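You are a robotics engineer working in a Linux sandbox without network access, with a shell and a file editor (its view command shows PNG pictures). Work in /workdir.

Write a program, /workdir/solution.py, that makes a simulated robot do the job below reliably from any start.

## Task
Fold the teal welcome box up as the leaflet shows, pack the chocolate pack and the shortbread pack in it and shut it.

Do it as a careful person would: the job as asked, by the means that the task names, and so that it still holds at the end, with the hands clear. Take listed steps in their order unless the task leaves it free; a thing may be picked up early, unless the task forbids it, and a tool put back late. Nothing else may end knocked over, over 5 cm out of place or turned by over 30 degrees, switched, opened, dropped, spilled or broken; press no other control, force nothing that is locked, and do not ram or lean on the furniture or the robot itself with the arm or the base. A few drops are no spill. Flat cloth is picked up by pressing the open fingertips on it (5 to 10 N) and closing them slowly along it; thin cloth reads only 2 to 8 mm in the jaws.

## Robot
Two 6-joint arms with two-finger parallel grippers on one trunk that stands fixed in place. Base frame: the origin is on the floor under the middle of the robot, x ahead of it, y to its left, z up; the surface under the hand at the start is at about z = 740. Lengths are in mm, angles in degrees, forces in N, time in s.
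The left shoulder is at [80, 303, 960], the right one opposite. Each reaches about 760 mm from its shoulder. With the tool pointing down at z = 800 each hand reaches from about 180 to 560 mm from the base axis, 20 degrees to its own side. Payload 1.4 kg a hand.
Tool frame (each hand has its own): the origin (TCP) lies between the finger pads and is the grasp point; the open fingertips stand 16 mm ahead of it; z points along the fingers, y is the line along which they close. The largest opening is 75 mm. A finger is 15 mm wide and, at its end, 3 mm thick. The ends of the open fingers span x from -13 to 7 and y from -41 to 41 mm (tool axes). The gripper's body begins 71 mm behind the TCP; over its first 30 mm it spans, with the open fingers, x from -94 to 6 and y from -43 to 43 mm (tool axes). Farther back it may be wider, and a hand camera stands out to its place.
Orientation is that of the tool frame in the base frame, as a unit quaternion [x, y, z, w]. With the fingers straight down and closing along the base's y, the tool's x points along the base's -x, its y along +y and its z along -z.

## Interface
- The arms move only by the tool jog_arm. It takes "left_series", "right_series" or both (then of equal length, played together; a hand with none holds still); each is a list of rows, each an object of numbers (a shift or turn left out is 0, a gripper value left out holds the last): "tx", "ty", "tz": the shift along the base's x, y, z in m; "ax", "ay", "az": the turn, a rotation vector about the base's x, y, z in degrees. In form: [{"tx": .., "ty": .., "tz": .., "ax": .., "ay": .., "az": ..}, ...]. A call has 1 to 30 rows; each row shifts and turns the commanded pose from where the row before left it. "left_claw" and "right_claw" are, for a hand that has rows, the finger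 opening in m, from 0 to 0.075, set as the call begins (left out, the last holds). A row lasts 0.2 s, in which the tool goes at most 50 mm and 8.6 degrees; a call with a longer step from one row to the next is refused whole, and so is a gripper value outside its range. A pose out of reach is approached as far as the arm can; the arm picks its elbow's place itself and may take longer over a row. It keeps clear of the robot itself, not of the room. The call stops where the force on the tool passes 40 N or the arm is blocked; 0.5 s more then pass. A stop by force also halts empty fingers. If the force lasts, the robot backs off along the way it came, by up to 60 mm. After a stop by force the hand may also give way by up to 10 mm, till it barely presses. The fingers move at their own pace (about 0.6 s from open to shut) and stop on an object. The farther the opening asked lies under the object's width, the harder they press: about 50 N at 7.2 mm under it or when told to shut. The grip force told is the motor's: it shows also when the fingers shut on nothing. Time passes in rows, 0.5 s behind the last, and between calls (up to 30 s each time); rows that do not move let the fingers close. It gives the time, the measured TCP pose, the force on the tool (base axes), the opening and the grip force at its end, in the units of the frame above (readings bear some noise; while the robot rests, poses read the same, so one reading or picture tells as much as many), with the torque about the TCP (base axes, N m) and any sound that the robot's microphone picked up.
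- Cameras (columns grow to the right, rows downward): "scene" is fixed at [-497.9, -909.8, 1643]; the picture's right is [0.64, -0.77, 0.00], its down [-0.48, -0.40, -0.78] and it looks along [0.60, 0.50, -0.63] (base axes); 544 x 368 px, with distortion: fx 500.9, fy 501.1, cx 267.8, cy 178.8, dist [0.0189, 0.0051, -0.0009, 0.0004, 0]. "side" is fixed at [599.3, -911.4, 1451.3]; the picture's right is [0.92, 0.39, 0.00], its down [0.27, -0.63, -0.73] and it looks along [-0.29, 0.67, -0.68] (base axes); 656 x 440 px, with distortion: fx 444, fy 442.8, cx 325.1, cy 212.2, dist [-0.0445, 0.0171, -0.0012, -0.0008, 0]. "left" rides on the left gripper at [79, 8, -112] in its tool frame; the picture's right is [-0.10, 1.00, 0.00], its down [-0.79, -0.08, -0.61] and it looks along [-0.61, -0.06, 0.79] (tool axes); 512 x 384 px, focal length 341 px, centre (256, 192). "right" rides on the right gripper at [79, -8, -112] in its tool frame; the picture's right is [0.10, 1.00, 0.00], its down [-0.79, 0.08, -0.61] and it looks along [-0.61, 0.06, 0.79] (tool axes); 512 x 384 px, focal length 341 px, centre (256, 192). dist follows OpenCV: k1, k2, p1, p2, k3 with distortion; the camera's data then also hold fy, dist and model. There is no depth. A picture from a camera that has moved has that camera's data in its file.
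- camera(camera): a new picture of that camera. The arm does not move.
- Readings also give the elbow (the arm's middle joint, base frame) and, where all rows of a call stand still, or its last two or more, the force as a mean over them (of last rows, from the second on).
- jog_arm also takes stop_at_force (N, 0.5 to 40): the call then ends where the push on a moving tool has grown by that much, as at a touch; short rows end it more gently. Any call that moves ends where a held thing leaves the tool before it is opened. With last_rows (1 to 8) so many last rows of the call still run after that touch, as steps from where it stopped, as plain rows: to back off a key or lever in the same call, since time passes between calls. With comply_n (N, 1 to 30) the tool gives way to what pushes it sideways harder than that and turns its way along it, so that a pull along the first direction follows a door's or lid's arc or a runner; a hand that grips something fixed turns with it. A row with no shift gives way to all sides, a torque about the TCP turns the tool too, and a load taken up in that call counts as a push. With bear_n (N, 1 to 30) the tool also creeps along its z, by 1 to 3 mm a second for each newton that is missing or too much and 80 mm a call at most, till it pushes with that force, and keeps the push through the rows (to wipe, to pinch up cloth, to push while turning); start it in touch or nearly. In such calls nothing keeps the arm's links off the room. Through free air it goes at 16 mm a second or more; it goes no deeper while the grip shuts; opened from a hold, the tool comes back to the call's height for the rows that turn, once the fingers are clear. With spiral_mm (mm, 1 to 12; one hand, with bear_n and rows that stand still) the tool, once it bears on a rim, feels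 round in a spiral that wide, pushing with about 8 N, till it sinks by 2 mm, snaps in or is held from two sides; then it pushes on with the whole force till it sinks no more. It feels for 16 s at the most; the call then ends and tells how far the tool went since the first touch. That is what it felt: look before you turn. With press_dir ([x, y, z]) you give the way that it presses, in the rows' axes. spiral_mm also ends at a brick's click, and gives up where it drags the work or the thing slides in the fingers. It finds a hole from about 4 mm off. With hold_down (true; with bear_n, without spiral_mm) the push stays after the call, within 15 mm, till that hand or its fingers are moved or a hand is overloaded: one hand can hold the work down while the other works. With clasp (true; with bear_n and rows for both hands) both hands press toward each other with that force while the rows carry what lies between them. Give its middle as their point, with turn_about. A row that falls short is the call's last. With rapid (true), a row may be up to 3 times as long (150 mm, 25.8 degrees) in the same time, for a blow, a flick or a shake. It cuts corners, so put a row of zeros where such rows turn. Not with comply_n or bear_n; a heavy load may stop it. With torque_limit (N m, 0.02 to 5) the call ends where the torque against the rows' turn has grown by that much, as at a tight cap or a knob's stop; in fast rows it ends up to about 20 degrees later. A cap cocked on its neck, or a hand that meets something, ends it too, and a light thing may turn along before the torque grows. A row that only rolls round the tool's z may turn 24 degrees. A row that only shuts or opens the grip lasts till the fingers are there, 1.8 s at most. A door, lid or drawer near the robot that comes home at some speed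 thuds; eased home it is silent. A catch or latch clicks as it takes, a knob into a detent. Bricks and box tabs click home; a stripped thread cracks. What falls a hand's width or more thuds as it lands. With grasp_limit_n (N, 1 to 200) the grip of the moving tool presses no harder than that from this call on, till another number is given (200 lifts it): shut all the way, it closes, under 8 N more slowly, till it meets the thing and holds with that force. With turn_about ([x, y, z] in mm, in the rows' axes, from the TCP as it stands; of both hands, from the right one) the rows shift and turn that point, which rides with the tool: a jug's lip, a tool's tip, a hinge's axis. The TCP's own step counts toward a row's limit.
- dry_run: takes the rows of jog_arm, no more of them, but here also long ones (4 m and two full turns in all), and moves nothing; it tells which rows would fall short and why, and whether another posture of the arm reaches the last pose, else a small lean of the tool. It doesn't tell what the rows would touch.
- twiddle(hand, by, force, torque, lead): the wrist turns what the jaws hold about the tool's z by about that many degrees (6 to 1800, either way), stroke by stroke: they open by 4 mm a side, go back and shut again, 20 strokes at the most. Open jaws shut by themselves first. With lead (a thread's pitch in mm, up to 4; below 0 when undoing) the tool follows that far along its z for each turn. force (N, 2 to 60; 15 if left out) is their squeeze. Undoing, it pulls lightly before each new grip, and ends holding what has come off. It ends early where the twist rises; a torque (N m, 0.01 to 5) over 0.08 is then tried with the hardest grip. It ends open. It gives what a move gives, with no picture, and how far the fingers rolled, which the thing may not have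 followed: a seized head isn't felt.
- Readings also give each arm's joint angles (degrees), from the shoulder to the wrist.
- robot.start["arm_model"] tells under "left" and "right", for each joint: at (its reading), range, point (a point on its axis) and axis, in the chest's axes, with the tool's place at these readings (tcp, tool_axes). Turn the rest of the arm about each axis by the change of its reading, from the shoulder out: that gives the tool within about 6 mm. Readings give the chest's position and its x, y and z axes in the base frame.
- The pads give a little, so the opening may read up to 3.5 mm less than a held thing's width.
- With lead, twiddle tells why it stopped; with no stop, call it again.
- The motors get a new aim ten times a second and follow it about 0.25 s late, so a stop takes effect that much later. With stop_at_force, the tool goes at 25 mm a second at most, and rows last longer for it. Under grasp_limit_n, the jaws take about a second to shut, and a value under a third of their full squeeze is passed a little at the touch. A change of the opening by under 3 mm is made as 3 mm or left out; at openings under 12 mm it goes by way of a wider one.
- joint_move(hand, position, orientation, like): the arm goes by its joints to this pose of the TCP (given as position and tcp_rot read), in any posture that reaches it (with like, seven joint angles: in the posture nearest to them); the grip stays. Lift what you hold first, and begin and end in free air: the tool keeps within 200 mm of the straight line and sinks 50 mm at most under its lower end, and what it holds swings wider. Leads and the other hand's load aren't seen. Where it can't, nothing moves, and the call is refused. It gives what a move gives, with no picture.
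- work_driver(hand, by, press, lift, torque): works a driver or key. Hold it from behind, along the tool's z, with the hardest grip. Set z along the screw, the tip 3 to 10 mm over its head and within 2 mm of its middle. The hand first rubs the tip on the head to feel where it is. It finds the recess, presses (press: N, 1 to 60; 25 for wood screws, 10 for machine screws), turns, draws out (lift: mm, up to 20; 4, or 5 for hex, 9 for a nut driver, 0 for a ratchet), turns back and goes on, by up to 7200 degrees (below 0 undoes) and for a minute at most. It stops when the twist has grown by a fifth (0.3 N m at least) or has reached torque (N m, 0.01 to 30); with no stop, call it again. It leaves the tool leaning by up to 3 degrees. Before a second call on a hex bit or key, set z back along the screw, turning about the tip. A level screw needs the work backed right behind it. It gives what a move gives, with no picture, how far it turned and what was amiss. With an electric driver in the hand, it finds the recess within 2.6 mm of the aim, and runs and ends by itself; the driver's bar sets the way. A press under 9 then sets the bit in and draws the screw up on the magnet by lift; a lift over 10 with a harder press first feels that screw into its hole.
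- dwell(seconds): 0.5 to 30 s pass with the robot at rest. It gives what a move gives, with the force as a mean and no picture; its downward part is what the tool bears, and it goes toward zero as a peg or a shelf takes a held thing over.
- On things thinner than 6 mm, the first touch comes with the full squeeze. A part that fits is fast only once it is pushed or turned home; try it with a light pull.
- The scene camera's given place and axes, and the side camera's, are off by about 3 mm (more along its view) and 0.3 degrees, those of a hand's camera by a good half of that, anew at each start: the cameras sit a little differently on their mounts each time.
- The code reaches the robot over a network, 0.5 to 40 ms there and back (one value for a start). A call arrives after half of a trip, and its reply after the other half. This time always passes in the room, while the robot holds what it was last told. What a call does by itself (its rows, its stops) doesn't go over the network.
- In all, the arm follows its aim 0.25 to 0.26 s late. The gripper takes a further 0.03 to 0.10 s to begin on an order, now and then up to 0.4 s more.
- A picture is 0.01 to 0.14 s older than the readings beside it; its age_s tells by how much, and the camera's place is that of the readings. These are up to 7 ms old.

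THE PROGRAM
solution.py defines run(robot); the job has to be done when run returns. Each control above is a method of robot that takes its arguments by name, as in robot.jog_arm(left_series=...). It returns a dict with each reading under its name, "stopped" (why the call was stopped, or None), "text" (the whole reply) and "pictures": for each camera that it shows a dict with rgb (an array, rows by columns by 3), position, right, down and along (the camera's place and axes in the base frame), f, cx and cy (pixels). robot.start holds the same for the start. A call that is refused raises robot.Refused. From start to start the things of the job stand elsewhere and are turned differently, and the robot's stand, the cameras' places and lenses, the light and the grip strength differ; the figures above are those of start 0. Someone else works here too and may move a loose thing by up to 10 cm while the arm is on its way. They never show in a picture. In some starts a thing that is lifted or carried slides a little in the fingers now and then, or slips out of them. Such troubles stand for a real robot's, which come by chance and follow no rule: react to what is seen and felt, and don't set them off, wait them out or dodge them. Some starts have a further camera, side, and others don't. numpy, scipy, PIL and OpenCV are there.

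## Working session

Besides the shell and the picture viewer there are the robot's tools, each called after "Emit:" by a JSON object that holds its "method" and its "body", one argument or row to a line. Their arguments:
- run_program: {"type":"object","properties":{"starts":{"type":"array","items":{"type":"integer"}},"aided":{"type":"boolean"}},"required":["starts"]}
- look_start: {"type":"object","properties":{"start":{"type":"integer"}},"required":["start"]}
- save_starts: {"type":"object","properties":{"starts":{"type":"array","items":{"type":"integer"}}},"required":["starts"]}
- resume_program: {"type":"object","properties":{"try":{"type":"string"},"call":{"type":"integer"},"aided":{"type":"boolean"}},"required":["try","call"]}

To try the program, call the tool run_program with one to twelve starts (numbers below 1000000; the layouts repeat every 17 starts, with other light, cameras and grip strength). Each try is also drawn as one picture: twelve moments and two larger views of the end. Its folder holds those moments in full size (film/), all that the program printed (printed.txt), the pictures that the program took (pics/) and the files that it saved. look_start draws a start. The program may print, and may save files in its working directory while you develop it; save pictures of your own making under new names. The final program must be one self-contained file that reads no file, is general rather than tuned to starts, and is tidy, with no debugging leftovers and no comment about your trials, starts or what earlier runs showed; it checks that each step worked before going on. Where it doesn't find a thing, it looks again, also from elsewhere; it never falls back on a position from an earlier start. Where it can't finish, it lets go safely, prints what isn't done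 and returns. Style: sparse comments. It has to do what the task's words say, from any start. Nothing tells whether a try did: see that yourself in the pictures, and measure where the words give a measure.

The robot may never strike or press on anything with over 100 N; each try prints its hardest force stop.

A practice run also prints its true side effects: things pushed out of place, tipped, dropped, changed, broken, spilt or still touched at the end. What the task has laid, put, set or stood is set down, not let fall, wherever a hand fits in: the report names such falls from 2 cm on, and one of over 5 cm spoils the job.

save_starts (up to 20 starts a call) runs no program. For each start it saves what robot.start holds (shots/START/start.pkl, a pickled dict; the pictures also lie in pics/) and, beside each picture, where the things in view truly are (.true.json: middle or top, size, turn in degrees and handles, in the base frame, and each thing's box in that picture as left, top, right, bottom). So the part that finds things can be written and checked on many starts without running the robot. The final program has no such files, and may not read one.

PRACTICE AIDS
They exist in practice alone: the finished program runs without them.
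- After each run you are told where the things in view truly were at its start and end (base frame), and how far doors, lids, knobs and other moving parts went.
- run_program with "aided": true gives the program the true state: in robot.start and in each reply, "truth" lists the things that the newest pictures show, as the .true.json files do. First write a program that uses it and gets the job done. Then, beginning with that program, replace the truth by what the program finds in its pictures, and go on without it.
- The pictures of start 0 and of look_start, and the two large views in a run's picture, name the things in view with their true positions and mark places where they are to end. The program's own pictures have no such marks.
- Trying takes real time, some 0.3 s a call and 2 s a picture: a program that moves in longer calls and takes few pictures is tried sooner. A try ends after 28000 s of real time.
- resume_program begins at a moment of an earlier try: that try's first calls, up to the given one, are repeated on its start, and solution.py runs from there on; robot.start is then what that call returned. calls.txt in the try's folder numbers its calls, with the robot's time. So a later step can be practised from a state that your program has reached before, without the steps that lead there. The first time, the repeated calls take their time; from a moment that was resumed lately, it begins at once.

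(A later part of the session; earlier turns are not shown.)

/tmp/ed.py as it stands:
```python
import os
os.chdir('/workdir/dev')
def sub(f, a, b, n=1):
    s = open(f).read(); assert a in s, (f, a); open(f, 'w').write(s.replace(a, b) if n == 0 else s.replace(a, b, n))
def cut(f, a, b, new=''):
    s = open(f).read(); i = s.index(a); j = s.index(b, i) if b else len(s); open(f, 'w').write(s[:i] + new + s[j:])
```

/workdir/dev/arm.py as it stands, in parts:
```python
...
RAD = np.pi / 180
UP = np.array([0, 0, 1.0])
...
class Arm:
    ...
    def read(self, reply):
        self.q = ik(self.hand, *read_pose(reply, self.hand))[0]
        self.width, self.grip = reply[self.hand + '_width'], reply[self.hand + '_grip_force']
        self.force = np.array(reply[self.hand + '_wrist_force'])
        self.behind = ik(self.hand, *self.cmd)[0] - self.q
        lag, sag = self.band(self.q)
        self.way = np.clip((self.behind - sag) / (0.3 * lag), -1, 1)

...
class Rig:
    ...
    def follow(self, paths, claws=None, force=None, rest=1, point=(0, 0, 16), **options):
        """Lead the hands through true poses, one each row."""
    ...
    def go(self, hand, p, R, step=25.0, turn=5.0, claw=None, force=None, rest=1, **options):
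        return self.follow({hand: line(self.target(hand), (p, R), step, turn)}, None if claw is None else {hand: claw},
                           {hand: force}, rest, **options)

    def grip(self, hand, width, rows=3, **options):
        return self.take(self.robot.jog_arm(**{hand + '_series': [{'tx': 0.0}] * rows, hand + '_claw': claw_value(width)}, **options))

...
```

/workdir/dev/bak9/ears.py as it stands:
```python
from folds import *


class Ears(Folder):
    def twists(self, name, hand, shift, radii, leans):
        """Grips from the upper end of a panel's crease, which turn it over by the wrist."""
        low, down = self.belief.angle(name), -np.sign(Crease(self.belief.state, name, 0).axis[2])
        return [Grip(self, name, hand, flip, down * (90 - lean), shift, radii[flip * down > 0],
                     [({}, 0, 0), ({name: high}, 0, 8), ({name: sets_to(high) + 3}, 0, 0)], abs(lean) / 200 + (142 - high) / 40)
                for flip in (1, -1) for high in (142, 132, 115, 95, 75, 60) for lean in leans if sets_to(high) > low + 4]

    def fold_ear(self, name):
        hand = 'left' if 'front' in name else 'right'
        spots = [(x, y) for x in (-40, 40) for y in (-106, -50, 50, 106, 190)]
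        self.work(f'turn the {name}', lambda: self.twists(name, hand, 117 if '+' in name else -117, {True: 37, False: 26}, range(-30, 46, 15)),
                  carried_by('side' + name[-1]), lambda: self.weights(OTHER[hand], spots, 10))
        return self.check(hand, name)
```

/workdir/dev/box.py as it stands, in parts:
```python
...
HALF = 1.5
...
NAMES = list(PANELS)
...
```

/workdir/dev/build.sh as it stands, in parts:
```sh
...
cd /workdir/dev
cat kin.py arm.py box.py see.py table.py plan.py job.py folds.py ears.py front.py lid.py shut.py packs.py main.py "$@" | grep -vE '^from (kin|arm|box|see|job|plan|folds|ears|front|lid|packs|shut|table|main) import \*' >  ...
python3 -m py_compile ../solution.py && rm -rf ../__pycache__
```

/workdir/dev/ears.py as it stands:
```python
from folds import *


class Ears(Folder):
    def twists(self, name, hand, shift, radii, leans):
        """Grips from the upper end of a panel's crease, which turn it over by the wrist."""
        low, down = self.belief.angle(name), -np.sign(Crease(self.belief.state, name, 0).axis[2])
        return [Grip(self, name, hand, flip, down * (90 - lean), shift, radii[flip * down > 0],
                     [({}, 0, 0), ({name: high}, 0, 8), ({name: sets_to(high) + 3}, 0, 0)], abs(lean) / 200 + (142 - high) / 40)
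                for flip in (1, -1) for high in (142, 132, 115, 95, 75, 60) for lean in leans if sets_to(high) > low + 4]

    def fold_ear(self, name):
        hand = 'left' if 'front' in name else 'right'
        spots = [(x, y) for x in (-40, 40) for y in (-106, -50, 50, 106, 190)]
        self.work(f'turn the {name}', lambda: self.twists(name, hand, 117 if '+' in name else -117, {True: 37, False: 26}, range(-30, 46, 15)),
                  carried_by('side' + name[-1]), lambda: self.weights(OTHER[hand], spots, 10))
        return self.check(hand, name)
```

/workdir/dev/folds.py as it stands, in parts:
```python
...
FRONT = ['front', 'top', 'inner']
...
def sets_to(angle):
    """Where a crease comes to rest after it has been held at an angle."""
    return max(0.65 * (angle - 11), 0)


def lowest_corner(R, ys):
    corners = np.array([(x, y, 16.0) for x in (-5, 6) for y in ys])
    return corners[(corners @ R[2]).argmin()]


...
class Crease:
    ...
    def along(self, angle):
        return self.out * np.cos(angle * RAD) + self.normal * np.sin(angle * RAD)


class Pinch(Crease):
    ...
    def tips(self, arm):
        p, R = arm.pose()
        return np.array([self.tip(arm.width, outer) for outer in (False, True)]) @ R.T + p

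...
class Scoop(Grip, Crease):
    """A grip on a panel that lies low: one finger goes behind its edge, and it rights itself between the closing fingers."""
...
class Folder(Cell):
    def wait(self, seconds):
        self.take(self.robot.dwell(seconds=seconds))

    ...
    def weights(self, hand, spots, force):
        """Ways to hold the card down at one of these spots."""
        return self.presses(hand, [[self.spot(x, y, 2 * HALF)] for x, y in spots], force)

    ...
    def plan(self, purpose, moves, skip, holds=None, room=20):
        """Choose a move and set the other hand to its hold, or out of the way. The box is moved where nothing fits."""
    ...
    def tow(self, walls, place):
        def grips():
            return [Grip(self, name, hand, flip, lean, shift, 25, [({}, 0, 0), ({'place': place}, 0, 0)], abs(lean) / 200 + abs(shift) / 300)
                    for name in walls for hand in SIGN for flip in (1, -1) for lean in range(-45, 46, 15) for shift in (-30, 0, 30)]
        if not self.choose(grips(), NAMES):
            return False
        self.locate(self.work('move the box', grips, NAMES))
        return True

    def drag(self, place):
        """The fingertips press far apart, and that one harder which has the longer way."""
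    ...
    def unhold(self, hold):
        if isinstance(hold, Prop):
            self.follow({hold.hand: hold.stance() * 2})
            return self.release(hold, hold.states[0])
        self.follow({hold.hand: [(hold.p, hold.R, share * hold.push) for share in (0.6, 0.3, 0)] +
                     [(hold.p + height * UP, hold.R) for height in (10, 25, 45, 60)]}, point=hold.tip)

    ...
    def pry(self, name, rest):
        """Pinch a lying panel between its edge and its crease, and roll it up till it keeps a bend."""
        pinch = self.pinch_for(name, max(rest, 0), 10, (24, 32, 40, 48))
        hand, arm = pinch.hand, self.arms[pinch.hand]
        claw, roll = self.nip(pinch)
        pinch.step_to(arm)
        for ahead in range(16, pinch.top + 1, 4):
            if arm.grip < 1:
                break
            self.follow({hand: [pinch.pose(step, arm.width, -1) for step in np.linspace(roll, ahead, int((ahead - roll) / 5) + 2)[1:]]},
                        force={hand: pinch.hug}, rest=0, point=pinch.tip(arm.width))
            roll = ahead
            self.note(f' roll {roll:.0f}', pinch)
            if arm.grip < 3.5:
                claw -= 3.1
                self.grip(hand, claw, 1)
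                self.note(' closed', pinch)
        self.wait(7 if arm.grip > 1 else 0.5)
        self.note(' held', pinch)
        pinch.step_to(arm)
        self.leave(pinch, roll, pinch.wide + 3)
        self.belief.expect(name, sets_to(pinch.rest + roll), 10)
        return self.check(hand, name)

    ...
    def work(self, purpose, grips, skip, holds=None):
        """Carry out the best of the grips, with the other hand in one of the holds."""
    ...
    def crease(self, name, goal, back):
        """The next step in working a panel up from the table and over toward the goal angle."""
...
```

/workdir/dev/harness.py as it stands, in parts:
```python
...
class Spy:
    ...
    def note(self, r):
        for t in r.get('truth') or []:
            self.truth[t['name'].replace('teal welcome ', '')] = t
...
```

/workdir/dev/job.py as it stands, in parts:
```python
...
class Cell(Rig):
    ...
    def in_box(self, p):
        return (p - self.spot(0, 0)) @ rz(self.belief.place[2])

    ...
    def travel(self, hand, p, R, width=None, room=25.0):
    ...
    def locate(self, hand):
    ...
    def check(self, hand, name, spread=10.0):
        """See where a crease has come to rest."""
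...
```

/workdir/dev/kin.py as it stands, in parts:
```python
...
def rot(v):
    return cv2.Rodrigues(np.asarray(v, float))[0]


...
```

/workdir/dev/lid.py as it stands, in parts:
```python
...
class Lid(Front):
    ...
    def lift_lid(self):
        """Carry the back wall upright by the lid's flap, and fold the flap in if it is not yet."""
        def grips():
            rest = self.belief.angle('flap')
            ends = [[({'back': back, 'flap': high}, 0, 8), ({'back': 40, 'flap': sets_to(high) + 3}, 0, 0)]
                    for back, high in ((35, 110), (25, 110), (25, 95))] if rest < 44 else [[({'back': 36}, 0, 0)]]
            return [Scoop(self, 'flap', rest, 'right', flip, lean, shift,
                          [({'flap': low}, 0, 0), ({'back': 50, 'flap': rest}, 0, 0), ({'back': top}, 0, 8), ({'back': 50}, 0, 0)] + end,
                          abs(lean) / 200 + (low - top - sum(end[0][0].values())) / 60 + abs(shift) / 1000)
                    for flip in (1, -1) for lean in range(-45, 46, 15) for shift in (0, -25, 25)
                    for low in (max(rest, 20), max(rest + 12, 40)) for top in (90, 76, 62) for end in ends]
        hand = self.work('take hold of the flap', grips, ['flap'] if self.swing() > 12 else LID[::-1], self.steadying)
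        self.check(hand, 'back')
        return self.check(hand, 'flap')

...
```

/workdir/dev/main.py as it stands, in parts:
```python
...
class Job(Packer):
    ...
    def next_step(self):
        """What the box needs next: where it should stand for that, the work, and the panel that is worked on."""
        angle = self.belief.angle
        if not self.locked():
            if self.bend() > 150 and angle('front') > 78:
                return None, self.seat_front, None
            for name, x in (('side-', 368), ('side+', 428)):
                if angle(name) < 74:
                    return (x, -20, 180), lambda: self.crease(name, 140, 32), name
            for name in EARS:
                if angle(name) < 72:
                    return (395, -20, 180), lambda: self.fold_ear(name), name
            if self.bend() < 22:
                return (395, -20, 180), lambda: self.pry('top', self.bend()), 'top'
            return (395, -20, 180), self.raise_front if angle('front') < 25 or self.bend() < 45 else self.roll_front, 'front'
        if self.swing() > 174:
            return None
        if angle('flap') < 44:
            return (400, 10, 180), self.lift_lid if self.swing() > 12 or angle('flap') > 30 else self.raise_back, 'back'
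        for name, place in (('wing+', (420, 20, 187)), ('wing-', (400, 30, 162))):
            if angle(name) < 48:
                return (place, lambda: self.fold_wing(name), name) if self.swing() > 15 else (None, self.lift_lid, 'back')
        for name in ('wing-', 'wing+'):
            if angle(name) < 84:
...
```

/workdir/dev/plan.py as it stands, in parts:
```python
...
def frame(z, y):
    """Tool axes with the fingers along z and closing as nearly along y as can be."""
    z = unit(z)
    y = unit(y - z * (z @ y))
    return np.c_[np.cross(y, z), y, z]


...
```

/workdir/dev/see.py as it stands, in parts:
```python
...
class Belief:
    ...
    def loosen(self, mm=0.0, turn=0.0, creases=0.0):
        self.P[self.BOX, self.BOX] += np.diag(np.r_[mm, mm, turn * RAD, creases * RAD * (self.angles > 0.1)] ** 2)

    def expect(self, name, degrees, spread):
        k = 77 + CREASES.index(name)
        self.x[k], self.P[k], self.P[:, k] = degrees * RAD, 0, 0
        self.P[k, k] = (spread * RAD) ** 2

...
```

Emit:
{"method": "resume_program", "body": {
  "try": "078_start13",
  "call": 501,
  "aided": true
}}

```text
start 13: the program ran to its end; ended at 1046 s after 53 calls; force stops 0; side effects: gift front is still touched; gift inner is still touched; gift lid is still touched; gift roll is still touched; picture: runs/081_start13/film.png
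truly, at the start (base frame, mm): teal welcome box middle [413.0, -302.0, 741.0], turned 167.0 degrees; chocolate pack middle [485.0, 5.0, 749.0], turned 21.0 degrees; teal welcome box inside top [412.0, -303.0, 743.0], turned 167.0 degrees; shortbread pack middle [347.0, 136.0, 750.0], turned -162.0 degrees; teal welcome box right side middle [300.0, -275.0, 741.0], turned to 0.0 degrees (shut 90.0, open 0.0); teal welcome box right front ear middle [324.0, -170.0, 741.0], turned to -0.0 degrees (shut 90.0, open 0.0); teal welcome box right back ear middle [276.0, -378.0, 741.0], turned to 0.0 degrees (shut 90.0, open 0.0); teal welcome box front wall middle [437.0, -198.0, 741.0], turned to -0.0 degrees (shut 90.0, open 0.0); teal welcome box back wall middle [388.0, -405.0, 741.0], turned to -0.0 degrees (shut 90.0, open 0.0); teal welcome box wall top middle [443.0, -171.0, 741.0], turned to -0.0 degrees (shut 90.0, open 0.0); teal welcome box inner wall middle [450.0, -144.0, 741.0], turned to 0.0 degrees (shut 90.0, open 0.0); teal welcome box right lid wing middle [261.0, -482.0, 741.0], turned to 0.0 degrees (shut 90.0, open 0.0); teal welcome box left side middle [526.0, -328.0, 741.0], turned to 0.0 degrees (shut 90.0, open 0.0); teal welcome box lid middle [365.0, -503.0, 741.0], turned to 0.0 degrees (shut 90.0, open 0.0); teal welcome box left front ear middle [550.0, -224.0, 741.0], turned to -0.0 degrees (shut 90.0, open 0.0); teal welcome box left back ear middle [501.0, -431.0, 741.0], turned to 0.0 degrees (shut 90.0, open 0.0)
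truly, at the end (base frame, mm): teal welcome box middle [384.0, 3.0, 742.0], turned -159.0 degrees; chocolate pack middle [489.0, 308.0, 749.0], turned 1.0 degrees; teal welcome box inside top [385.0, 1.0, 743.0], turned -159.0 degrees; shortbread pack middle [351.0, 304.0, 750.0], turned -179.0 degrees; teal welcome box right front ear middle [297.0, 53.0, 767.0], turned to 90.0 degrees (shut 90.0, open 0.0); teal welcome box front wall middle [355.0, 79.0, 766.0], turned to 90.5 degrees (shut 90.0, open 0.0); teal welcome box inner wall middle [357.0, 72.0, 767.0], turned to 99.2 degrees (shut 90.0, open 0.0); teal welcome box wall top middle [356.0, 75.0, 791.0], turned to 81.3 degrees (shut 90.0, open 0.0); teal welcome box lid middle [458.0, -191.0, 742.0], turned to 0.0 degrees (shut 90.0, open 0.0); teal welcome box back wall middle [422.0, -97.0, 742.0], turned to -0.0 degrees (shut 90.0, open 0.0); teal welcome box right back ear middle [353.0, -97.0, 767.0], turned to 83.1 degrees (shut 90.0, open 0.0); teal welcome box right lid wing middle [360.0, -232.0, 742.0], turned to 0.3 degrees (shut 90.0, open 0.0); teal welcome box right side middle [298.0, -30.0, 766.0], turned to 88.9 degrees (shut 90.0, open 0.0); teal welcome box left front ear middle [415.0, 98.0, 767.0], turned to 90.0 degrees (shut 90.0, open 0.0); teal welcome box left back ear middle [473.0, -51.0, 767.0], turned to 83.2 degrees (shut 90.0, open 0.0); teal welcome box lid flap middle [492.0, -281.0, 742.0], turned to 0.2 degrees (shut 90.0, open 0.0)
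truly, parts that move: teal welcome box right side turns from 90 (shut) to 0 (open) degrees: 0 at the start, 0 to 88.9 on the way, 88.9 at the end; teal welcome box right front ear turns from 90 (shut) to 0 (open) degrees: -0 at the start, -0 to 99 on the way, 90 at the end; teal welcome box right back ear turns from 90 (shut) to 0 (open) degrees: 0 at the start, 0 to 83.2 on the way, 83.1 at the end; teal welcome box front wall turns from 90 (shut) to 0 (open) degrees: -0 at the start, -0 to 91.8 on the way, 90.5 at the end; teal welcome box back wall turns from 90 (shut) to 0 (open) degrees: -0 at the start, -0.2 to 0.2 on the way, -0 at the end; teal welcome box wall top turns from 90 (shut) to 0 (open) degrees: -0 at the start, -0 to 81.3 on the way, 81.3 at the end; teal welcome box inner wall turns from 90 (shut) to 0 (open) degrees: 0 at the start, 0 to 124.3 on the way, 99.2 at the end; teal welcome box right lid wing turns from 90 (shut) to 0 (open) degrees: 0 at the start, 0 to 0.3 on the way, 0.3 at the end
```

```bash
cd /workdir/dev; ./G 081_start13 190 '^look|checkpoint|over' | tail -32
```

```text
522 roll 92 [ 54.6 -49. 62.6] f 2.0 short 11 385,1 y-160 inner=66
523 roll 92 [ 54.6 -49.2 60.1] f 4.1 short 8 385,1 y-160 side+=77 inner=70
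524 roll 92 [ 54.4 -49.2 58.2] f 5.7 short 6 385,1 y-160 inner=74
525 roll 92 [ 54. -49.2 57.1] f 7.0 short 5 385,1 y-160 top=14
526 roll 92 [ 54.1 -48.9 56.3] f 8.0 short 4 385,1 y-160 inner=76
527 roll 104 [ 54.2 -49.3 54.8] f 8.8 short 9 385,1 y-160 side+=79
528 roll 104 [ 53.9 -49.8 53.7] f 10.6 short 7 385,1 y-160 top=16 inner=79
529 roll 104 [ 53.8 -50.1 52.4] f 12.1 short 6 385,1 y-160 inner=81
530 roll 104 [ 53.9 -50.4 50.8] f 13.3 short 5 385,1 y-160 side+=81 inner=84
531 roll 116 [ 54.1 -52.6 48.6] f 14.2 short 6 385,1 y-160 top=14 inner=91
532 roll 116 [ 56.3 -55.3 41.3] f 15.5 short -1 385,1 y-160 side+=83 fear+=90 fear-=90 front=89 top=20 inner=105
533 roll 128 [ 56.7 -57.8 39.2] f 15.2 short -0 385,1 y-160 top=23 inner=108
534 roll 140 [ 56.2 -62. 35.7] f 15.2 short -1 385,1 y-160 top=27 inner=110
535 clamp 47 tip [ 58. -72.2 23.6] w 47.6 0.8 385,3 y-160 side+=85 inner=113
536 clamp 40 tip [ 58.7 -67.6 23.1] w 39.6 0.4 385,3 y-160 
537 clamp 33 tip [ 59.2 -66. 23.6] w 33.3 3.2 385,3 y-160 inner=116
538 clamp 27 tip [ 59.8 -68.3 23.4] w 27.7 4.9 385,3 y-160 top=30 inner=118
 ! 539 jog_arm stopped in row 2 (left hand): the held thing left the tool
539 clamp 21 tip [ 56.6 -73.4 23.3] w 19.6 9.8 385,3 y-160 side+=87 top=35 inner=124
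541 clamp 15 tip [ 59.4 -73.3 22.8] w 16.6 9.4 385,3 y-160 top=42
542 clamp 10 tip [ 58.5 -75.1 21.2] w 11.1 10.6 385,3 y-160 top=53 inner=122
543 waited tip [ 58.4 -75.7 20.1] w 10.4 4.8 385,3 y-160 top=57 inner=120
545 down 6 tip [ 60.5 -76.7 20.5] w 10.3 3.9 [-0.1 2.3 7.3] [-54.1 -73.2 58.7] [ 1.4 0. -1.3] 385,3 y-160 
547 down 12 tip [ 64.3 -76.9 15.5] w 10.1 3.5 [3.2 1.8 8.6] [-51. -73.6 51.7] [ 0.7 0.8 -1.3] 383,3 y-159 top=59
 ! 548 jog_arm stopped in row 3 (left hand): the held thing left the tool
548 down 18 tip [ 63.2 -76.9 15.1] w 10.0 2.9 [-0.5 0.1 2.4] [-51.9 -73.5 51.9] [ 0.5 0.4 -1.5] 383,3 y-159 top=65 inner=114
551 down 22 tip [ 63.9 -75.4 11.1] w 10.4 4.4 [ 1. 3.7 21.8] [-51.1 -71.1 48.2] [ 0. 0.1 -2.2] 384,3 y-159 side+=89 top=77 inner=103
 ! 552 jog_arm heard: click, click
553 down 26 tip [ 64.4 -75.7 9.8] w 10.1 2.6 [-0.4 4.8 28.3] [-50.5 -71. 47.2] [-0.1 -0.1 -2.4] heard: click, click 384,3 y-159 top=81 inner=99
 ! 554 jog_arm stopped in row 1 (left hand): the held thing left the tool
END stopped in row 1 (left hand): the held thing left the tool
cpu 5 calls 554 time 1045.8
```

```bash
cd /workdir/dev; for s in 7 10 13; do echo "== $s"; ./G 078_start$s 120 '^look|checkpoint| nip' | awk '/bend the (side|top)/{print; l=""} / bear /{l=$0} / roll 16 in/{print l; print} / held in/{print p; print} /seen (side|top)/{print} {p=$0}' | sed 's/ [0-9]*,-*[0-9]* y-*[0-9]*//' | head -48; done; ls ../runs/078_start7/*.pkl | grep ck_ | xargs -n1 basename | tr '\n' ' '
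```

```text
== 7
133 bend the side- ('right', 1, -25, 0, 48, 10) None 1 
153 bear -0.2 in -12.8 -1.6 out 45.4 -4.2 w 55.2 g 12.3 F 17 
154 roll 16 in -15.5 -3.3 out 40.0 10.6 w 54.3 g 8.7 F 19 side-=20
156 closed in -14.9 -3.3 out 34.0 13.2 w 48.6 g 0.2 F 19 
157 held in -14.9 -3.3 out 33.9 13.3 w 48.6 g 0.0 F 18 
 seen side- 3 true 3 in 2
163 bend the side- ('right', 1, -25, 0, 48, 10) None 1 
182 bear -0.2 in -11.0 -0.9 out 46.6 -3.3 w 54.7 g 11.6 F 19 
183 roll 16 in -14.0 -2.6 out 41.2 11.0 w 53.9 g 7.3 F 19 side-=23
188 closed in -9.1 -2.9 out 33.9 19.7 w 45.6 g 0.1 F 15 side-=10
189 held in -9.0 -2.9 out 33.9 19.8 w 45.6 g 0.0 F 16 
 seen side- 10 true 10 in 2
195 bend the side- ('right', 1, -12, 35, 48, 10) None 0.9 
212 bear -1.0 in -13.3 -1.4 out 44.5 -4.2 w 54.9 g 13.1 F 23 
213 roll 16 in -15.8 -2.8 out 38.9 11.5 w 53.6 g 6.1 F 21 side-=32
 seen side- 25 true 25 in 2
 seen side- 83 true 82 in 2
266 bend the side+ ('right', -1, 35, 0, 40, 10) None 1 
281 bear -1.8 in -12.3 0.7 out 48.9 -1.9 w 58.2 g 13.2 F 30 
282 roll 16 in -13.4 -0.2 out 44.5 15.8 w 57.0 g 6.5 F 23 side+=22
288 closed in -11.5 -0.7 out 32.1 26.6 w 48.4 g 0.1 F 21 side+=15
289 held in -11.4 -0.7 out 32.1 26.6 w 48.4 g 0.0 F 22 
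 seen side+ 15 true 15 in 2
295 bend the side+ ('right', -1, 35, 0, 40, 10) None 1 
310 bear -1.8 in -11.4 0.6 out 48.4 -1.8 w 56.8 g 14.2 F 28 
311 roll 16 in -12.8 -0.3 out 43.1 15.2 w 55.0 g 3.4 F 22 side+=37
318 closed in -8.3 -0.7 out 32.1 25.0 w 44.9 g 0.4 F 21 side+=51
319 held in -8.3 -0.7 out 32.1 25.0 w 44.9 g 0.6 F 21 
 seen side+ 25 true 24 in 2
 seen side+ 75 true 75 in 4
423 bend the top ('left', -1, 25, 0, 48, 10) None 0.71 
441 bear -1.0 in -8.8 -2.9 out 55.1 -4.8 w 60.9 g 13.5 F 24 
442 roll 16 in -9.9 -2.6 out 50.7 14.1 w 59.8 g 7.3 F 20 top=12 inner=11
449 closed in -7.2 -3.7 out 36.2 27.7 w 50.5 g 0.0 F 19 top=9 inner=-1
450 held in -7.3 -3.7 out 36.0 27.8 w 50.5 g 0.1 F 21 
 seen top 9 true 9 in 2
456 bend the top ('left', -1, 25, 0, 48, 10) None 0.7 
475 bear -0.2 in -10.4 -3.1 out 52.5 -4.9 w 59.9 g 12.7 F 25 
476 roll 16 in -11.5 -2.7 out 47.8 14.2 w 58.7 g 6.1 F 21 top=23 inner=8
485 closed in -5.6 -4.0 out 32.0 28.0 w 46.3 g 0.0 F 20 top=16 inner=-1
486 held in -5.6 -4.0 out 32.0 28.0 w 46.3 g 0.1 F 19 
 seen top 15 true 16 in 2
492 bend the top ('left', -1, 25, 0, 48, 10) None 0.71 
512 bear -0.2 in -2.4 -3.9 out 53.0 -4.3 w 52.4 g 11.1 F 23 
513 roll 16 in -5.0 -2.7 out 47.7 12.0 w 51.7 g 6.7 F 20 top=30 inner=6
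522 roll 48 in -4.4 -4.7 out 30.1 32.3 w 47.5 g 3.5 F 21 top=50 inner=19
523 held in -4.5 -4.6 out 29.8 32.5 w 47.5 g 4.0 F 21 
 seen top 32 true 26 in 2
== 10
92 bend the side- ('right', 1, -12, 35, 48, 10) None 1 
108 bear -1.8 in -13.9 -2.7 out 48.3 -5.9 w 59.2 g 15.4 F 21 
109 roll 16 in -17.0 -4.0 out 42.1 11.3 w 58.1 g 9.4 F 20 side-=22
113 closed in -15.2 -4.1 out 33.5 20.8 w 51.7 g 0.0 F 16 side-=13
114 held in -15.2 -4.1 out 33.5 20.9 w 51.7 g 0.0 F 16 
 seen side- 12 true 13 in 2
119 bend the side- ('right', 1, -12, 35, 48, 10) None 1 
142 bear -1.0 in -9.2 -2.5 out 45.4 -4.9 w 51.7 g 14.5 F 21 
143 roll 16 in -12.8 -3.9 out 39.1 9.4 w 50.6 g 9.0 F 20 side-=32
153 roll 48 in -12.6 -3.9 out 19.7 30.2 w 44.0 g 11.5 F 14 side-=60
154 held in -12.7 -3.7 out 19.4 30.6 w 44.0 g 11.8 F 16 
 seen side- 32 true 33 in 4
 seen side- 82 true 82 in 2
200 bend the side+ ('left', 1, -25, -35, 40, 10) None 1 
213 bear -2.6 in -2.1 -3.8 out 56.3 -5.4 w 55.4 g 13.7 F 24 
214 roll 16 in -6.6 -3.2 out 49.1 11.7 w 54.6 g 7.4 F 19 side+=20
218 closed in -5.6 -3.8 out 40.5 19.4 w 48.6 g 0.0 F 20 side+=11
219 held in -5.7 -3.8 out 40.4 19.4 w 48.6 g 0.0 F 18 
 seen side+ 11 true 11 in 2
225 bend the side+ ('left', 1, -25, -35, 40, 10) None 1 
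240 bear -2.6 in -3.7 -3.2 out 53.9 -4.9 w 54.6 g 12.1 F 23 
241 roll 16 in -7.3 -2.9 out 47.0 11.6 w 53.2 g 4.9 F 18 side+=31
249 roll 40 in -6.8 -5.3 out 31.8 25.5 w 46.4 g 3.6 F 20 side+=53
250 held in -6.8 -5.2 out 31.5 25.6 w 46.2 g 2.6 F 20 
 seen side+ 28 true 28 in 2
 seen side+ 72 true 76 in 2
268 bend the side+ ('right', -1, 35, 0, 36, 32) None 1 
 seen side+ 80 true 80 in 2
368 bend the top ('left', -1, 25, 0, 48, 10) None 0.65 
391 bear -0.2 in -6.9 -4.6 out 51.4 -7.7 w 55.4 g 16.1 F 22 
392 roll 16 in -9.1 -3.7 out 46.7 10.8 w 54.6 g 11.5 F 21 top=11 inner=11
399 closed in -6.5 -5.1 out 33.4 27.7 w 48.6 g 0.0 F 20 
400 held in -6.5 -5.1 out 33.3 27.7 w 48.6 g 0.0 F 20 
 seen top 8 true 8 in 2
406 bend the top ('left', -1, 25, 0, 48, 10) None 0.65 
425 bear -1.0 in -11.3 -2.9 out 51.0 -6.4 w 59.4 g 11.7 F 23 
426 roll 16 in -12.1 -3.6 out 46.9 12.3 w 58.1 g 4.0 F 20 top=22 inner=10
 seen top 15 true 14 in 2
441 bend the top ('left', -1, 25, 0, 48, 10) None 0.72 
462 bear -1.0 in -10.2 -4.6 out 51.5 -6.7 w 58.7 g 11.0 F 23 inner=5
463 roll 16 in -12.7 -3.6 out 45.4 11.6 w 57.0 g 1.8 F 21 top=28 inner=11
 seen top 26 true 14 in 2
== 13
114 bend the side- ('right', 1, -12, 35, 48, 10) None 0.9 
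132 bear -1.0 in -14.5 -1.5 out 47.9 -4.4 w 59.5 g 15.6 F 22 
133 roll 16 in -18.3 -3.4 out 41.0 11.8 w 58.2 g 9.4 F 21 side-=22
137 closed in -15.8 -4.0 out 33.3 21.7 w 52.4 g 0.0 F 18 side-=12
138 held in -15.8 -3.9 out 33.2 21.7 w 52.3 g 0.0 F 19 
 seen side- 12 true 12 in 4
145 bend the side- ('right', 1, -12, 35, 48, 10) None 1 
160 bear -1.8 in -14.1 -2.0 out 46.3 -5.3 w 57.5 g 13.2 F 19 
161 roll 16 in -16.6 -4.2 out 39.7 10.5 w 55.2 g 1.2 F 20 side-=35
 seen side- 27 true 28 in 2
 seen side- 82 true 82 in 2
201 bend the side+ ('right', -1, 35, 0, 40, 10) None 1 
218 bear -1.0 in -8.0 -1.8 out 51.6 -3.1 w 56.6 g 19.6 F 25 
219 roll 16 in -10.3 -1.3 out 45.6 13.8 w 54.9 g 11.8 F 21 side+=22
224 closed in -11.2 -2.2 out 33.0 24.6 w 48.6 g 0.0 F 23 
225 held in -11.2 -2.1 out 33.4 24.9 w 49.1 g 0.1 F 20 
 seen side+ 15 true 14 in 2
231 bend the side+ ('right', -1, 35, 0, 40, 10) None 1 
248 bear -1.0 in -7.1 -1.6 out 49.9 -3.0 w 54.0 g 14.4 F 25 
249 roll 16 in -9.8 -1.1 out 44.0 13.1 w 52.6 g 6.5 F 21 side+=35
256 closed in -7.8 -2.5 out 31.2 25.2 w 44.9 g 0.4 F 20 side+=53
257 held in -7.9 -2.5 out 31.1 25.2 w 44.9 g 0.1 F 20 
 seen side+ 26 true 26 in 2
 seen side+ 75 true 75 in 2
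360 bend the top ('left', -1, 25, 0, 48, 10) None 0.74 
385 bear 0.6 in -6.0 -1.6 out 55.8 -3.3 w 58.9 g 20.0 F 28 
386 roll 16 in -6.7 -1.4 out 52.0 13.1 w 57.5 g 12.4 F 21 top=10 inner=10
392 closed in -7.4 -1.7 out 39.7 30.4 w 54.0 g 0.1 F 22 
393 held in -7.4 -1.7 out 39.7 30.4 w 54.0 g 0.0 F 22 
 seen top 5 true 2 in 2
399 bend the top ('left', -1, 25, 0, 48, 10) None 0.75 
420 bear 0.6 in -8.8 -1.5 out 55.8 -3.2 w 61.6 g 15.1 F 26 
421 roll 16 in -10.2 -1.0 out 51.5 13.6 w 60.5 g 9.8 F 20 top=10 inner=15
433 closed in -5.7 -2.2 out 28.3 34.6 w 47.1 g 7.8 F 22 top=15
434 held in -5.9 -2.2 out 27.8 34.5 w 46.8 g 6.6 F 22 top=13 inner=47
 seen top 27 true 6 in 2
474 bend the side+ ('right', -1, 35, 0, 36, 32) None 1 
 seen side+ 75 true 75 in 2
ck_163.pkl ck_195.pkl ck_258.pkl ck_295.pkl ck_325.pkl ck_340.pkl ck_363.pkl ck_378.pkl ck_393.pkl ck_408.pkl ck_423.pkl ck_456.pkl ck_492.pkl ck_529.pkl ck_551.pkl ck_594.pkl ck_607.pkl ck_627.pkl ck_653.pkl ck_683.pkl ck_713.pkl ck_727.pkl ck_768.pkl ck_801.pkl ck_833.pkl ck_865.pkl ck_889.pkl ck_913.pkl ck_937.pkl ck_961.pkl ck_cal.pkl 
```

```bash
cd /workdir/dev; ./G 078_start7 200 '^look|checkpoint| nip|bear' | awk '$1>=586 || f {f=1; print}' | sed -n '1,8p;18,75p' | cut -c1-170
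```

```text
 seen side- 3 true 3 in 2
163 bend the side- ('right', 1, -25, 0, 48, 10) None 1 364,-25 y-178 
183 roll 16 in -14.0 -2.6 out 41.2 11.0 w 53.9 g 7.3 F 19 366,-24 y-178 side-=23
184 roll 20 in -14.4 -3.0 out 39.4 14.6 w 53.6 g 5.6 F 18 366,-24 y-178 side-=28
185 roll 24 in -14.3 -3.0 out 37.7 18.3 w 53.2 g 3.4 F 19 366,-24 y-178 side-=33
186 closed in -12.1 -3.0 out 37.3 18.1 w 50.7 g 3.1 F 17 364,-24 y-178 
187 roll 28 in -12.2 -3.2 out 35.4 21.0 w 50.5 g 2.0 F 18 364,-24 y-178 side-=35
188 closed in -9.1 -2.9 out 33.9 19.7 w 45.6 g 0.1 F 15 361,-25 y-178 side-=10
219 roll 32 in -11.8 -3.5 out 30.5 23.0 w 46.9 g 3.4 F 17 356,-26 y-177 side-=45
220 closed in -9.9 -2.7 out 29.9 22.8 w 44.2 g 7.8 F 15 355,-26 y-177 
221 roll 36 in -10.1 -3.0 out 28.0 25.1 w 44.4 g 7.9 F 16 355,-26 y-177 side-=48
 ! 222 jog_arm stopped in row 1 (right hand): the arm was blocked
222 TROUBLE stopped in row 1 (right hand): the arm was blocked 355,-26 y-177 side-=52
 seen side- 25 true 25 in 2
229 drag [(('left', 60, 10, 180), (-158.0), -11, 1), (('right', 60, 10, 180), (303.0), -7, 1)] 354,-26 y-177 
237 short [14.8 1.5] [-4.8 1. ] 356,-25 y-178 
238 short [ 3.3 -0.3] [-4.7 -0.4] 362,-24 y-179 
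239 short [ 2.2 -0.4] [-3.7 1.1] 363,-23 y-179 
245 take hold of the side- ('right', 1, -30, 35, {'side-': 140}) None 0.85 363,-23 y-179 
251 shut tip [-93.9 27.5 38.4] w 2.1 55.0 355,-20 y-180 side-=77
 seen side- 83 true 82 in 2
258 move the box ('right', 1, -45, 30, {'place': array([428. , -20. , 3.1])}) None 0.92 367,-20 y-180 
261 shut tip [-96.4 27.4 32.9] w 2.1 55.1 370,-19 y180 
262 stage 1 tip [-151.4 28.6 33. ] w 2.0 425,-20 y180 
266 bend the side+ ('right', -1, 35, 0, 40, 10) None 1 425,-20 y180 
282 roll 16 in -13.4 -0.2 out 44.5 15.8 w 57.0 g 6.5 F 23 425,-19 y180 side+=22
283 roll 20 in -13.8 -0.3 out 42.5 19.5 w 56.6 g 4.2 F 23 425,-19 y180 side+=27
284 roll 24 in -14.1 -0.3 out 40.0 23.5 w 56.1 g 2.2 F 22 425,-19 y180 side+=32
285 closed in -12.5 -0.3 out 40.1 23.2 w 54.6 g 8.4 F 22 425,-19 y180 
286 roll 28 in -13.1 -0.8 out 37.6 25.7 w 54.2 g 5.7 F 22 425,-19 y180 side+=36
287 roll 32 in -13.3 -1.0 out 35.0 28.9 w 53.8 g 3.3 F 22 425,-19 y180 side+=41
288 closed in -11.5 -0.7 out 32.1 26.6 w 48.4 g 0.1 F 21 428,-20 y180 side+=15
289 held in -11.4 -0.7 out 32.1 26.6 w 48.4 g 0.0 F 22 428,-20 y180 
 seen side+ 15 true 15 in 2
295 bend the side+ ('right', -1, 35, 0, 40, 10) None 1 428,-20 y180 
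311 roll 16 in -12.8 -0.3 out 43.1 15.2 w 55.0 g 3.4 F 22 427,-19 y180 side+=37
312 closed in -10.9 -0.1 out 42.4 15.2 w 52.4 g 8.3 F 23 428,-20 y180 
313 roll 20 in -11.6 -0.3 out 40.0 18.5 w 51.9 g 5.1 F 22 428,-20 y180 side+=42
314 roll 24 in -12.0 -0.3 out 37.8 21.7 w 51.4 g 3.2 F 22 428,-20 y180 side+=47
315 closed in -10.0 -0.3 out 38.2 21.3 w 49.8 g 8.0 F 22 428,-20 y180 
316 roll 28 in -10.2 -0.6 out 36.1 23.9 w 49.4 g 5.3 F 21 428,-20 y180 side+=50
317 roll 32 in -10.9 -0.7 out 33.2 26.6 w 48.9 g 2.2 F 21 428,-20 y180 side+=55
318 closed in -8.3 -0.7 out 32.1 25.0 w 44.9 g 0.4 F 21 432,-20 y180 side+=51
319 held in -8.3 -0.7 out 32.1 25.0 w 44.9 g 0.6 F 21 432,-20 y180 
 seen side+ 25 true 24 in 2
325 take hold of the side+ ('left', 1, -45, 0, {'side+': 130}) None 0.99 432,-20 y180 
331 shut tip [93.2 13.3 45.3] w 2.1 55.2 443,-27 y-179 z748 t3 side+=66 back=2
332 stage 1 tip [60.7 9.9 33.2] w 2.0 440,-30 y177 z744 t1 side+=126
334 stage 2 tip [97.6 10.2 42.9] w 2.0 431,-26 y180 z746 t3 side+=81
 seen side+ 75 true 75 in 4
340 move the box ('left', 1, 0, 0, {'place': array([395. , -20. , 3.1])}) None 1 432,-25 y180 
343 shut tip [98.5 -3.4 23.6] w 2.1 55.0 430,-25 y180 
344 stage 1 tip [137.7 -4.6 24.4] w 2.1 392,-24 y-180 
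348 turn the front ear+ ('left', 1, (90.0), 117, {'front ear+': 60}) ('right', -60, 20, 180) 0.65 392,-24 y-180 
355 shut tip [ 98.6 -119.4 27.8] w 2.1 54.7 392,-24 y-180 
356 stage 1 tip [ 62.7 -99.4 37.2] w 2.1 392,-24 y-180 fear+=59
358 stage 2 tip [ 75.3 -110.9 34.6] w 2.1 392,-24 y-180 fear+=35
 seen front ear+ 33 true 33 in 2
363 turn the front ear+ ('left', -1, (75.0), 117, {'front ear+': 142}) ('right', 60, 20, 180) 1 392,-24 y-180 
370 shut tip [ 81.1 -105. 29.7] w 2.1 55.2 392,-24 y-180 
371 stage 1 tip [ 79. -52.9 31.1] w 2.1 392,-24 y-180 fear+=141
373 stage 2 tip [ 66.5 -78.2 34.2] w 2.1 392,-24 y-180 fear+=88
 seen front ear+ 84 true 84 in 2
378 turn the front ear- ('left', -1, (-60.0), -117, {'front ear-': 132}) ('right', 60, 20, 180) 0.98 392,-24 y-180 
385 shut tip [ -94.9 -120.1 25. ] w 2.0 55.1 392,-24 y-180 
386 stage 1 tip [-63.2 -51.3 28.8] w 2.0 392,-24 y-180 fear-=131
```

```bash
cd /workdir/dev; ./G 078_start7 200 '^look|checkpoint| nip|bear| over |short' | awk '$1+0>=586 && $1+0<1000 {f=1} f {print}' | sed 's/ [0-9]*,-*[0-9]* y-*[0-9]*//' | awk '$1+0<870' | sed -n '1,62p' | cut -c1-150
```

```text
586 clamp 10 tip [ 3.5 -78.7 23.1] w 14.8 33.5 top=79 inner=88
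587 squeeze tip [ 4.3 -79.9 22.9] w 10.5 37.0 top=69 inner=106
589 open tip [ 6.6 -83.8 9.5] w 22.8 0.0 top=74
592 off tip [ 2.9 -81.1 126.7] w 22.8 top=76 inner=103
 seen front 89 true 90 in 2
594 press the front wall home ('left', -1, 0) None 1 
 ! 601 jog_arm heard: click, click
601 press 5 tip [ 0.8 -78.7 50.3] w 59.9 [ 1.7 -3.6 9. ] heard: click, click top=81 inner=98
602 press 10 tip [ 0.8 -78.5 49.6] w 59.8 [ 2.3 -2.4 14. ] heard: click, click 
603 press 15 tip [ 1.2 -78.7 48.6] w 59.8 [ 0.5 -1.5 17.7] heard: click, click 
607 move the box ('left', -1, 0, 0, {'place': array([400. , 10. , 3.1])}) None 1 
610 shut tip [ 4.7 -78.6 25. ] w 9.0 28.6 z742 t1 
611 stage 1 tip [ -3.6 -99.4 25.5] w 9.0 z742 t1 
619 shut tip [ -3.4 -81.4 28.7] w 9.0 37.9 
 seen back 28 true 28 in 2
627 take hold of the flap ('right', 1, -30, 0, {'back': 50, 'flap': (0.0)}) ('left', -1, 0, 0, {}) 0.75 
631 shut tip [ 4.9 -79.1 25.8] w 9.0 27.8 
637 shut tip [ -6.1 275.3 116.1] w 2.0 55.0 flap=16
639 stage 2 tip [ -6.3 89.4 225.7] w 2.0 back=84 lid=7
641 stage 3 tip [ -4.4 232.5 171.4] w 2.0 lid=1
642 stage 4 tip [ -6.9 229.3 138. ] w 2.0 back=36 flap=107
644 stage 5 tip [ -5. 232.4 157.3] w 2.0 flap=65
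 seen back 36 true 36 in 2
 seen flap 61 true 63 in 2
653 move the box ('left', -1, 0, 0, {'place': array([420. , 20. , 3.3])}) None 1 
657 shut tip [ 5. -81. 27.] w 8.8 49.3 
658 stage 1 tip [ -6.7 -82.4 26.9] w 8.8 
662 turn the wing+ ('right', -1, 45, 222, {'wing+': 110}) ('left', -1, 0, 0, {}) 0.75 
671 shut tip [ 95.4 184.5 99.2] w 2.1 55.0 back=41 lid=-10 wing+=59
672 stage 1 tip [ 76.5 182.6 99.2] w 2.1 back=38 lid=-7 wing+=107
674 stage 2 tip [ 95.3 183.8 100.2] w 2.1 wing+=69
 seen back 34 true 37 in 2
 seen wing+ 63 true 63 in 2
683 move the box ('left', -1, 0, 0, {'place': array([400. , 30. , 2.8])}) None 1 
687 shut tip [ 3.9 -79.8 26.6] w 9.0 27.6 back=36
688 stage 1 tip [ -4.5 -84. 26.7] w 9.0 
692 turn the wing- ('right', 1, -60, 222, {'wing-': 110}) ('left', -1, 0, 0, {}) 0.67 
695 shut tip [ 3.8 -80.2 25.9] w 9.0 27.9 
701 shut tip [-95.8 191.5 95.7] w 2.1 55.3 back=38 lid=-7 wing-=59
702 stage 1 tip [-77. 191. 97.] w 2.0 lid=-5 wing-=108
704 stage 2 tip [-93.8 189.8 97.3] w 2.1 wing-=69
 seen back 34 true 36 in 2
 seen wing- 63 true 64 in 2
713 lay the lid down (0, 10) ('left', -1, 30, 0, {}) 1 
717 shut tip [ -5.4 -78.3 28.7] w 8.7 48.2 
 seen back 3 true 2 in 2
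727 move the box ('left', -1, 0, 0, {'place': array([400. , 10. , 3.1])}) None 1 
731 shut tip [ 4.5 -79.6 27.9] w 9.0 31.0 
732 stage 1 tip [ 10.7 -52.7 28.3] w 9.0 
736 bend the wing- ('right', 1, 12, 222, 36, 34) None 1 
 seen wing- 92 true 93 in 2
768 bend the wing+ ('right', -1, -12, 222, 24, 34) None 1 
 seen wing+ 70 true 70 in 6
801 bend the wing+ ('right', -1, 12, 205, 30, 34) None 1 
 seen wing+ 88 true 89 in 2
833 move the box ('left', -1, 0, 0, {'place': array([400. , 10. , 3.1])}) None 1 
837 shut tip [ 4.2 -77.3 28. ] w 9.0 27.5 
838 stage 1 tip [ 12. -76.6 28.1] w 9.0 
842 take hold of the flap ('right', 1, -30, 0, {'back': 50, 'flap': (61.7)}) ('left', -1, 30, 0, {}) 1 
845 shut tip [ -6.6 -79.8 28.6] w 8.7 49.8 
851 shut tip [ -6.2 294.6 33.7] w 2.1 54.7 flap=60
853 stage 2 tip [ -5.7 159.5 200. ] w 2.1 
```

```bash
cd /workdir/dev; cp -r . /tmp/bak10_$(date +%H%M) 2>/dev/null; cat > front.py <<'E'
from ears import *


class Roll(Crease):
    """One fingertip pushes the inner wall over and down, the jaws close on the doubled wall, and the hand's heel presses it home."""
    hand, flip, reach, heel = 'left', -1, 36.0, np.array([-94, 0, -60.0])

    def __init__(self, cell, tilt, shift):
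        super().__init__(cell.belief.state, 'front', shift)
        self.tilt, self.options = tilt, (tilt, shift)
        self.R = frame(-UP - np.tan(21 * RAD) * self.axis, self.out)
        self.corner, self.front, self.bend = lowest_corner(self.R, [0])[0], cell.belief.angle('front'), cell.bend()
        self.wide = 54 if self.bend < 80 else 45
        self.cost = abs(shift - 55) / 40 + abs(tilt - 30) / 60

    def tip(self, width):
        return np.array([self.corner, self.flip * width / 2, 16])

    def touch(self, front, bend, gap=0.0):
        reach = np.interp(front, (40, 90), (24, self.reach))
        return (self.origin + 49.2 * self.along(front) + 6.7 * self.along(front + np.clip(bend - 8, 0, 90)) +
                reach * self.along(front + bend) - (HALF + gap) * self.along(front + bend + 90))

    def pose(self, front, bend, gap=0.0):
        R = rot(-self.axis * self.tilt * np.clip((125 - bend) / 65, 0, 1) * RAD) @ self.R
        return self.touch(front, bend, gap) - R @ self.tip(self.wide), R

    def behind(self, front, gap=0.0):
        """The outer fingertip at the front wall."""
        R = rot(-self.axis * self.tilt * RAD) @ self.R
        return self.origin + 41 * self.along(front) - (HALF + gap) * self.along(front + 90) - R @ self.tip(-68), R

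    def clamp(self, width, inside, height=18.0):
        """The inner fingertip so far inside the front wall's crease."""
        return self.origin - inside * self.out + height * UP - self.R @ self.tip(width), self.R

    def outline(self, shared=False):
        first = (*self.pose(self.front, self.bend, 30), self.wide) if self.bend < 80 else (*self.behind(self.front, 12), 68)
        return [(*first, 0 * UP), (*self.clamp(12, 10), 12, -8 * UP)] + [(*self.pose(90, bend), self.wide, -12 * UP) for bend in (70, 95, 140)]


class Front(Ears):
    def bend(self):
        """How far the inner wall is turned against the front wall."""
        return self.belief.angle('top') + self.belief.angle('inner')

    def locked(self):
        return self.heard.count('click') > 1

    def raise_front(self):
        """Carry the front wall up by the inner wall's edge, and then bend it well over at its top."""
        hand = self.work('raise the front', lambda: [
            Scoop(self, 'top', self.bend(), 'left', flip, lean, 0,
                  [({'top': low, 'inner': 0}, 0, 0), ({'top': 77}, 0, 0), ({'front': 90, 'top': 12}, 3, 7), ({'front': 50, 'top': 52}, 0, 0),
                   ({'front': 26, 'top': high}, -2, 8), ({'front': 40, 'top': 62, 'inner': 5}, 0, 0)], abs(lean) / 200 + (low - high) / 60, 4)
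            for flip in (1, -1) for low in (65, 72) for high in (109, 116, 122) for lean in range(-45, 46, 15)],
            FRONT, lambda: self.weights('right', [(x, y) for x in (-30, 0, 30) for y in (-25, 0, 20)], 16))
        return self.check(hand, 'front')

    def stand_front(self, roll):
        """Push the front wall upright, by its inner wall or, if that is far over, from behind; give the bend that results."""
        hand = roll.hand
        if roll.bend < 80:
            self.travel(hand, *roll.pose(roll.front, roll.bend, 30), roll.wide)
            self.go(hand, *roll.pose(roll.front, roll.bend, 4), 10)
            self.follow({hand: [roll.pose(*stage) for stage in np.linspace((roll.front, roll.bend), (90, 80), 16)]})
        else:
            p, R = roll.behind(roll.front, 12)
            self.travel(hand, p - 45 * R[:, 2], R, 68)
            self.go(hand, p, R, 10)
            self.follow({hand: [roll.behind(front) for front in np.linspace(roll.front, 94, 9)]})
            self.note('behind', hand)
            self.go(hand, *roll.pose(90, min(roll.bend, 128)), 6, claw=roll.wide)
        self.note('stood', hand)

    def turn_in(self, roll):
        """Push the inner wall down, as hard as it takes; give how far inside the fingertip ends."""
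        hand, force, tip = roll.hand, 2.0, roll.tip(roll.wide)
        for bend in [bend for bend in (92, 104, 116, 128) if bend > roll.bend] + [140]:
            way = roll.along(bend + 180)
            for _ in range(7):
                self.follow({hand: [(*roll.pose(90, bend), force * way)]}, point=tip)
                p, R = self.arms[hand].pose()
                short = (roll.touch(90, bend) - p - R @ tip) @ way
                force = np.clip(force + np.clip(short / 5, -3, 2.5), 0, 18)
                if short < 5:
                    break
            self.note(f'roll {bend}', None, self.in_box(p + R @ tip), f'f {force:.1f} short {short:.0f}')
        return (roll.origin - p - R @ tip) @ roll.out

    def press_home(self, roll, inside):
        """Close the jaws on the doubled wall, and press on its top till the tabs click into their slots."""
        hand, arm = roll.hand, self.arms[roll.hand]
        for width in (47, 40, 33, 27, 21, 15, 10):
            if width < arm.width:
                inside = min(inside - 0.5, width - HALF)
                with suppress(Slip):
                    self.follow({hand: [(*roll.clamp(width, inside), -3 * UP)]}, {hand: width})
                self.note(f'clamp {width}', hand, arm.grip, self.heard)
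        if arm.width > 12:
            self.grip(hand, 3)
        self.wait(8)
        self.note('waited', hand, arm.grip)
        for force, width in ((7, 10), (14, 10), (20, 10), (24, 10), (27, 10), (30, 10), (30, 5), (30, 10), (15, 14), (30, 10)):
            with suppress(Slip):
                self.follow({hand: [(*roll.clamp(10, 8, 14), -force * (UP + 0.2 * roll.out))] * 3}, {hand: width}, point=roll.heel)
                self.wait(2.5)
            self.note(f'down {force}', hand, arm.grip, arm.force, self.heard)
            if self.locked():
                break

    def roll_front(self):
        roll, hold = self.plan('roll the inner wall in', lambda: [Roll(self, tilt, shift) for tilt in (28, 35) for shift in (45, 55, 62)],
                               NAMES, lambda: self.weights('right', [(x, y) for x in (-40, 0, 40) for y in (50, 106, 160)], 14))
        hand, arm = roll.hand, self.arms[roll.hand]
        if roll.bend > 160:
            self.travel(hand, *roll.clamp(34, 20, 85), 34)
            self.go(hand, *roll.clamp(34, 20, 24), 8)
            self.press_home(roll, 20)
        else:
            self.stand_front(roll)
            self.press_home(roll, self.turn_in(roll))
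        with suppress(Slip):
            self.follow({hand: [(*roll.clamp(10, 8, 18), -force * UP) for force in (16, 8, 0)]}, point=roll.heel)
        self.grip(hand, arm.width + 28)
        self.go(hand, *roll.clamp(10, 8, 125), 12)
        self.unhold(hold)
        self.note('off', hand)
        if self.locked():
            for name in FRONT + ['side+', 'side-', 'front ear+', 'front ear-']:
                self.belief.expect(name, 90, 4)
            return self.locate(hand)
        self.review_front(hand)

    def review_front(self, hand):
        """See how far the front wall and its inner wall have sprung back."""
        for name, angle in zip(FRONT, (52, 40, 62)):
            self.belief.expect(name, angle, 8)
        self.belief.loosen(creases=5)
        if self.check(hand, 'front', 20) > 80:
            self.belief.expect('top', 78, 5)
        self.check(hand, 'inner', 20)
E
python3 - <<'E'
exec(open('/tmp/ed.py').read())
sub('main.py', """            if self.bend() > 150 and angle('front') > 78:
                return None, self.seat_front, None
""", """            if self.bend() > 160:
                return (385, 0, 200), self.roll_front, 'front'
""")
sub('main.py', """            return (395, -20, 180), self.raise_front if angle('front') < 25 or self.bend() < 45 else self.roll_front, 'front'
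""", """            if angle('front') < 25 or self.bend() < 45:
                return (395, -20, 180), self.raise_front, 'front'
            return (385, 0, 200), self.roll_front, 'front'
""")
cut('lid.py', "        def grips():\n            rest = self.belief.angle('flap')", "        hand = self.work('take hold of the flap'", '''        def grips():
            rest = self.belief.angle('flap')
            ends = [[({'back': back, 'flap': high}, 0, 8), ({'back': 40, 'flap': sets_to(high) + 3}, 0, 0)] for back, high in ((35, 110), (25, 110), (25, 95))]
            return [Scoop(self, 'flap', rest, 'right', flip, lean, shift,
                          [({'flap': low}, 0, 0), ({'back': 50, 'flap': flat}, 0, 0), ({'back': top}, 0, 8), ({'back': 50}, 0, 0)] + end,
                          abs(lean) / 200 + (low - 2 * top - sum(end[0][0].values())) / 60 + abs(shift) / 1000 - flat / 300)
                    for flip in (1, -1) for lean in range(-45, 46, 15) for shift in (0, -25, 25) for flat in {0, min(round(rest), 20)}
                    for low in (max(rest, 20), max(rest + 12, 40)) for top in (90, 80) for end in ends]
''')
sub('folds.py', "            if arm.grip < 3.5:\n                claw -= 3.1", "            if arm.grip < 7.5 and (pinch.origin - pinch.tips(arm)[0]) @ pinch.out > 3:\n                claw -= 3.1")
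E
sed -n 44,62p lid.py; ./X 078_start7/ck_833.pkl "J.finish()"
```

```text
            self.belief.assume(grip.states[-1])
            self.belief.expect('lid', self.belief.angle('lid'), 3)
        self.release(grip, grip.states[0])
        return self.check(hand, 'back')

    def lift_lid(self):
        """Carry the back wall upright by the lid's flap, and fold the flap in if it is not yet."""
        def grips():
            rest = self.belief.angle('flap')
            ends = [[({'back': back, 'flap': high}, 0, 8), ({'back': 40, 'flap': sets_to(high) + 3}, 0, 0)] for back, high in ((35, 110), (25, 110), (25, 95))]
            return [Scoop(self, 'flap', rest, 'right', flip, lean, shift,
                          [({'flap': low}, 0, 0), ({'back': 50, 'flap': flat}, 0, 0), ({'back': top}, 0, 8), ({'back': 50}, 0, 0)] + end,
                          abs(lean) / 200 + (low - 2 * top - sum(end[0][0].values())) / 60 + abs(shift) / 1000 - flat / 300)
                    for flip in (1, -1) for lean in range(-45, 46, 15) for shift in (0, -25, 25) for flat in {0, min(round(rest), 20)}
                    for low in (max(rest, 20), max(rest + 12, 40)) for top in (90, 80) for end in ends]
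        hand = self.work('take hold of the flap', grips, ['flap'] if self.swing() > 12 else LID[::-1], self.steadying)
        self.check(hand, 'back')
        return self.check(hand, 'flap')
```

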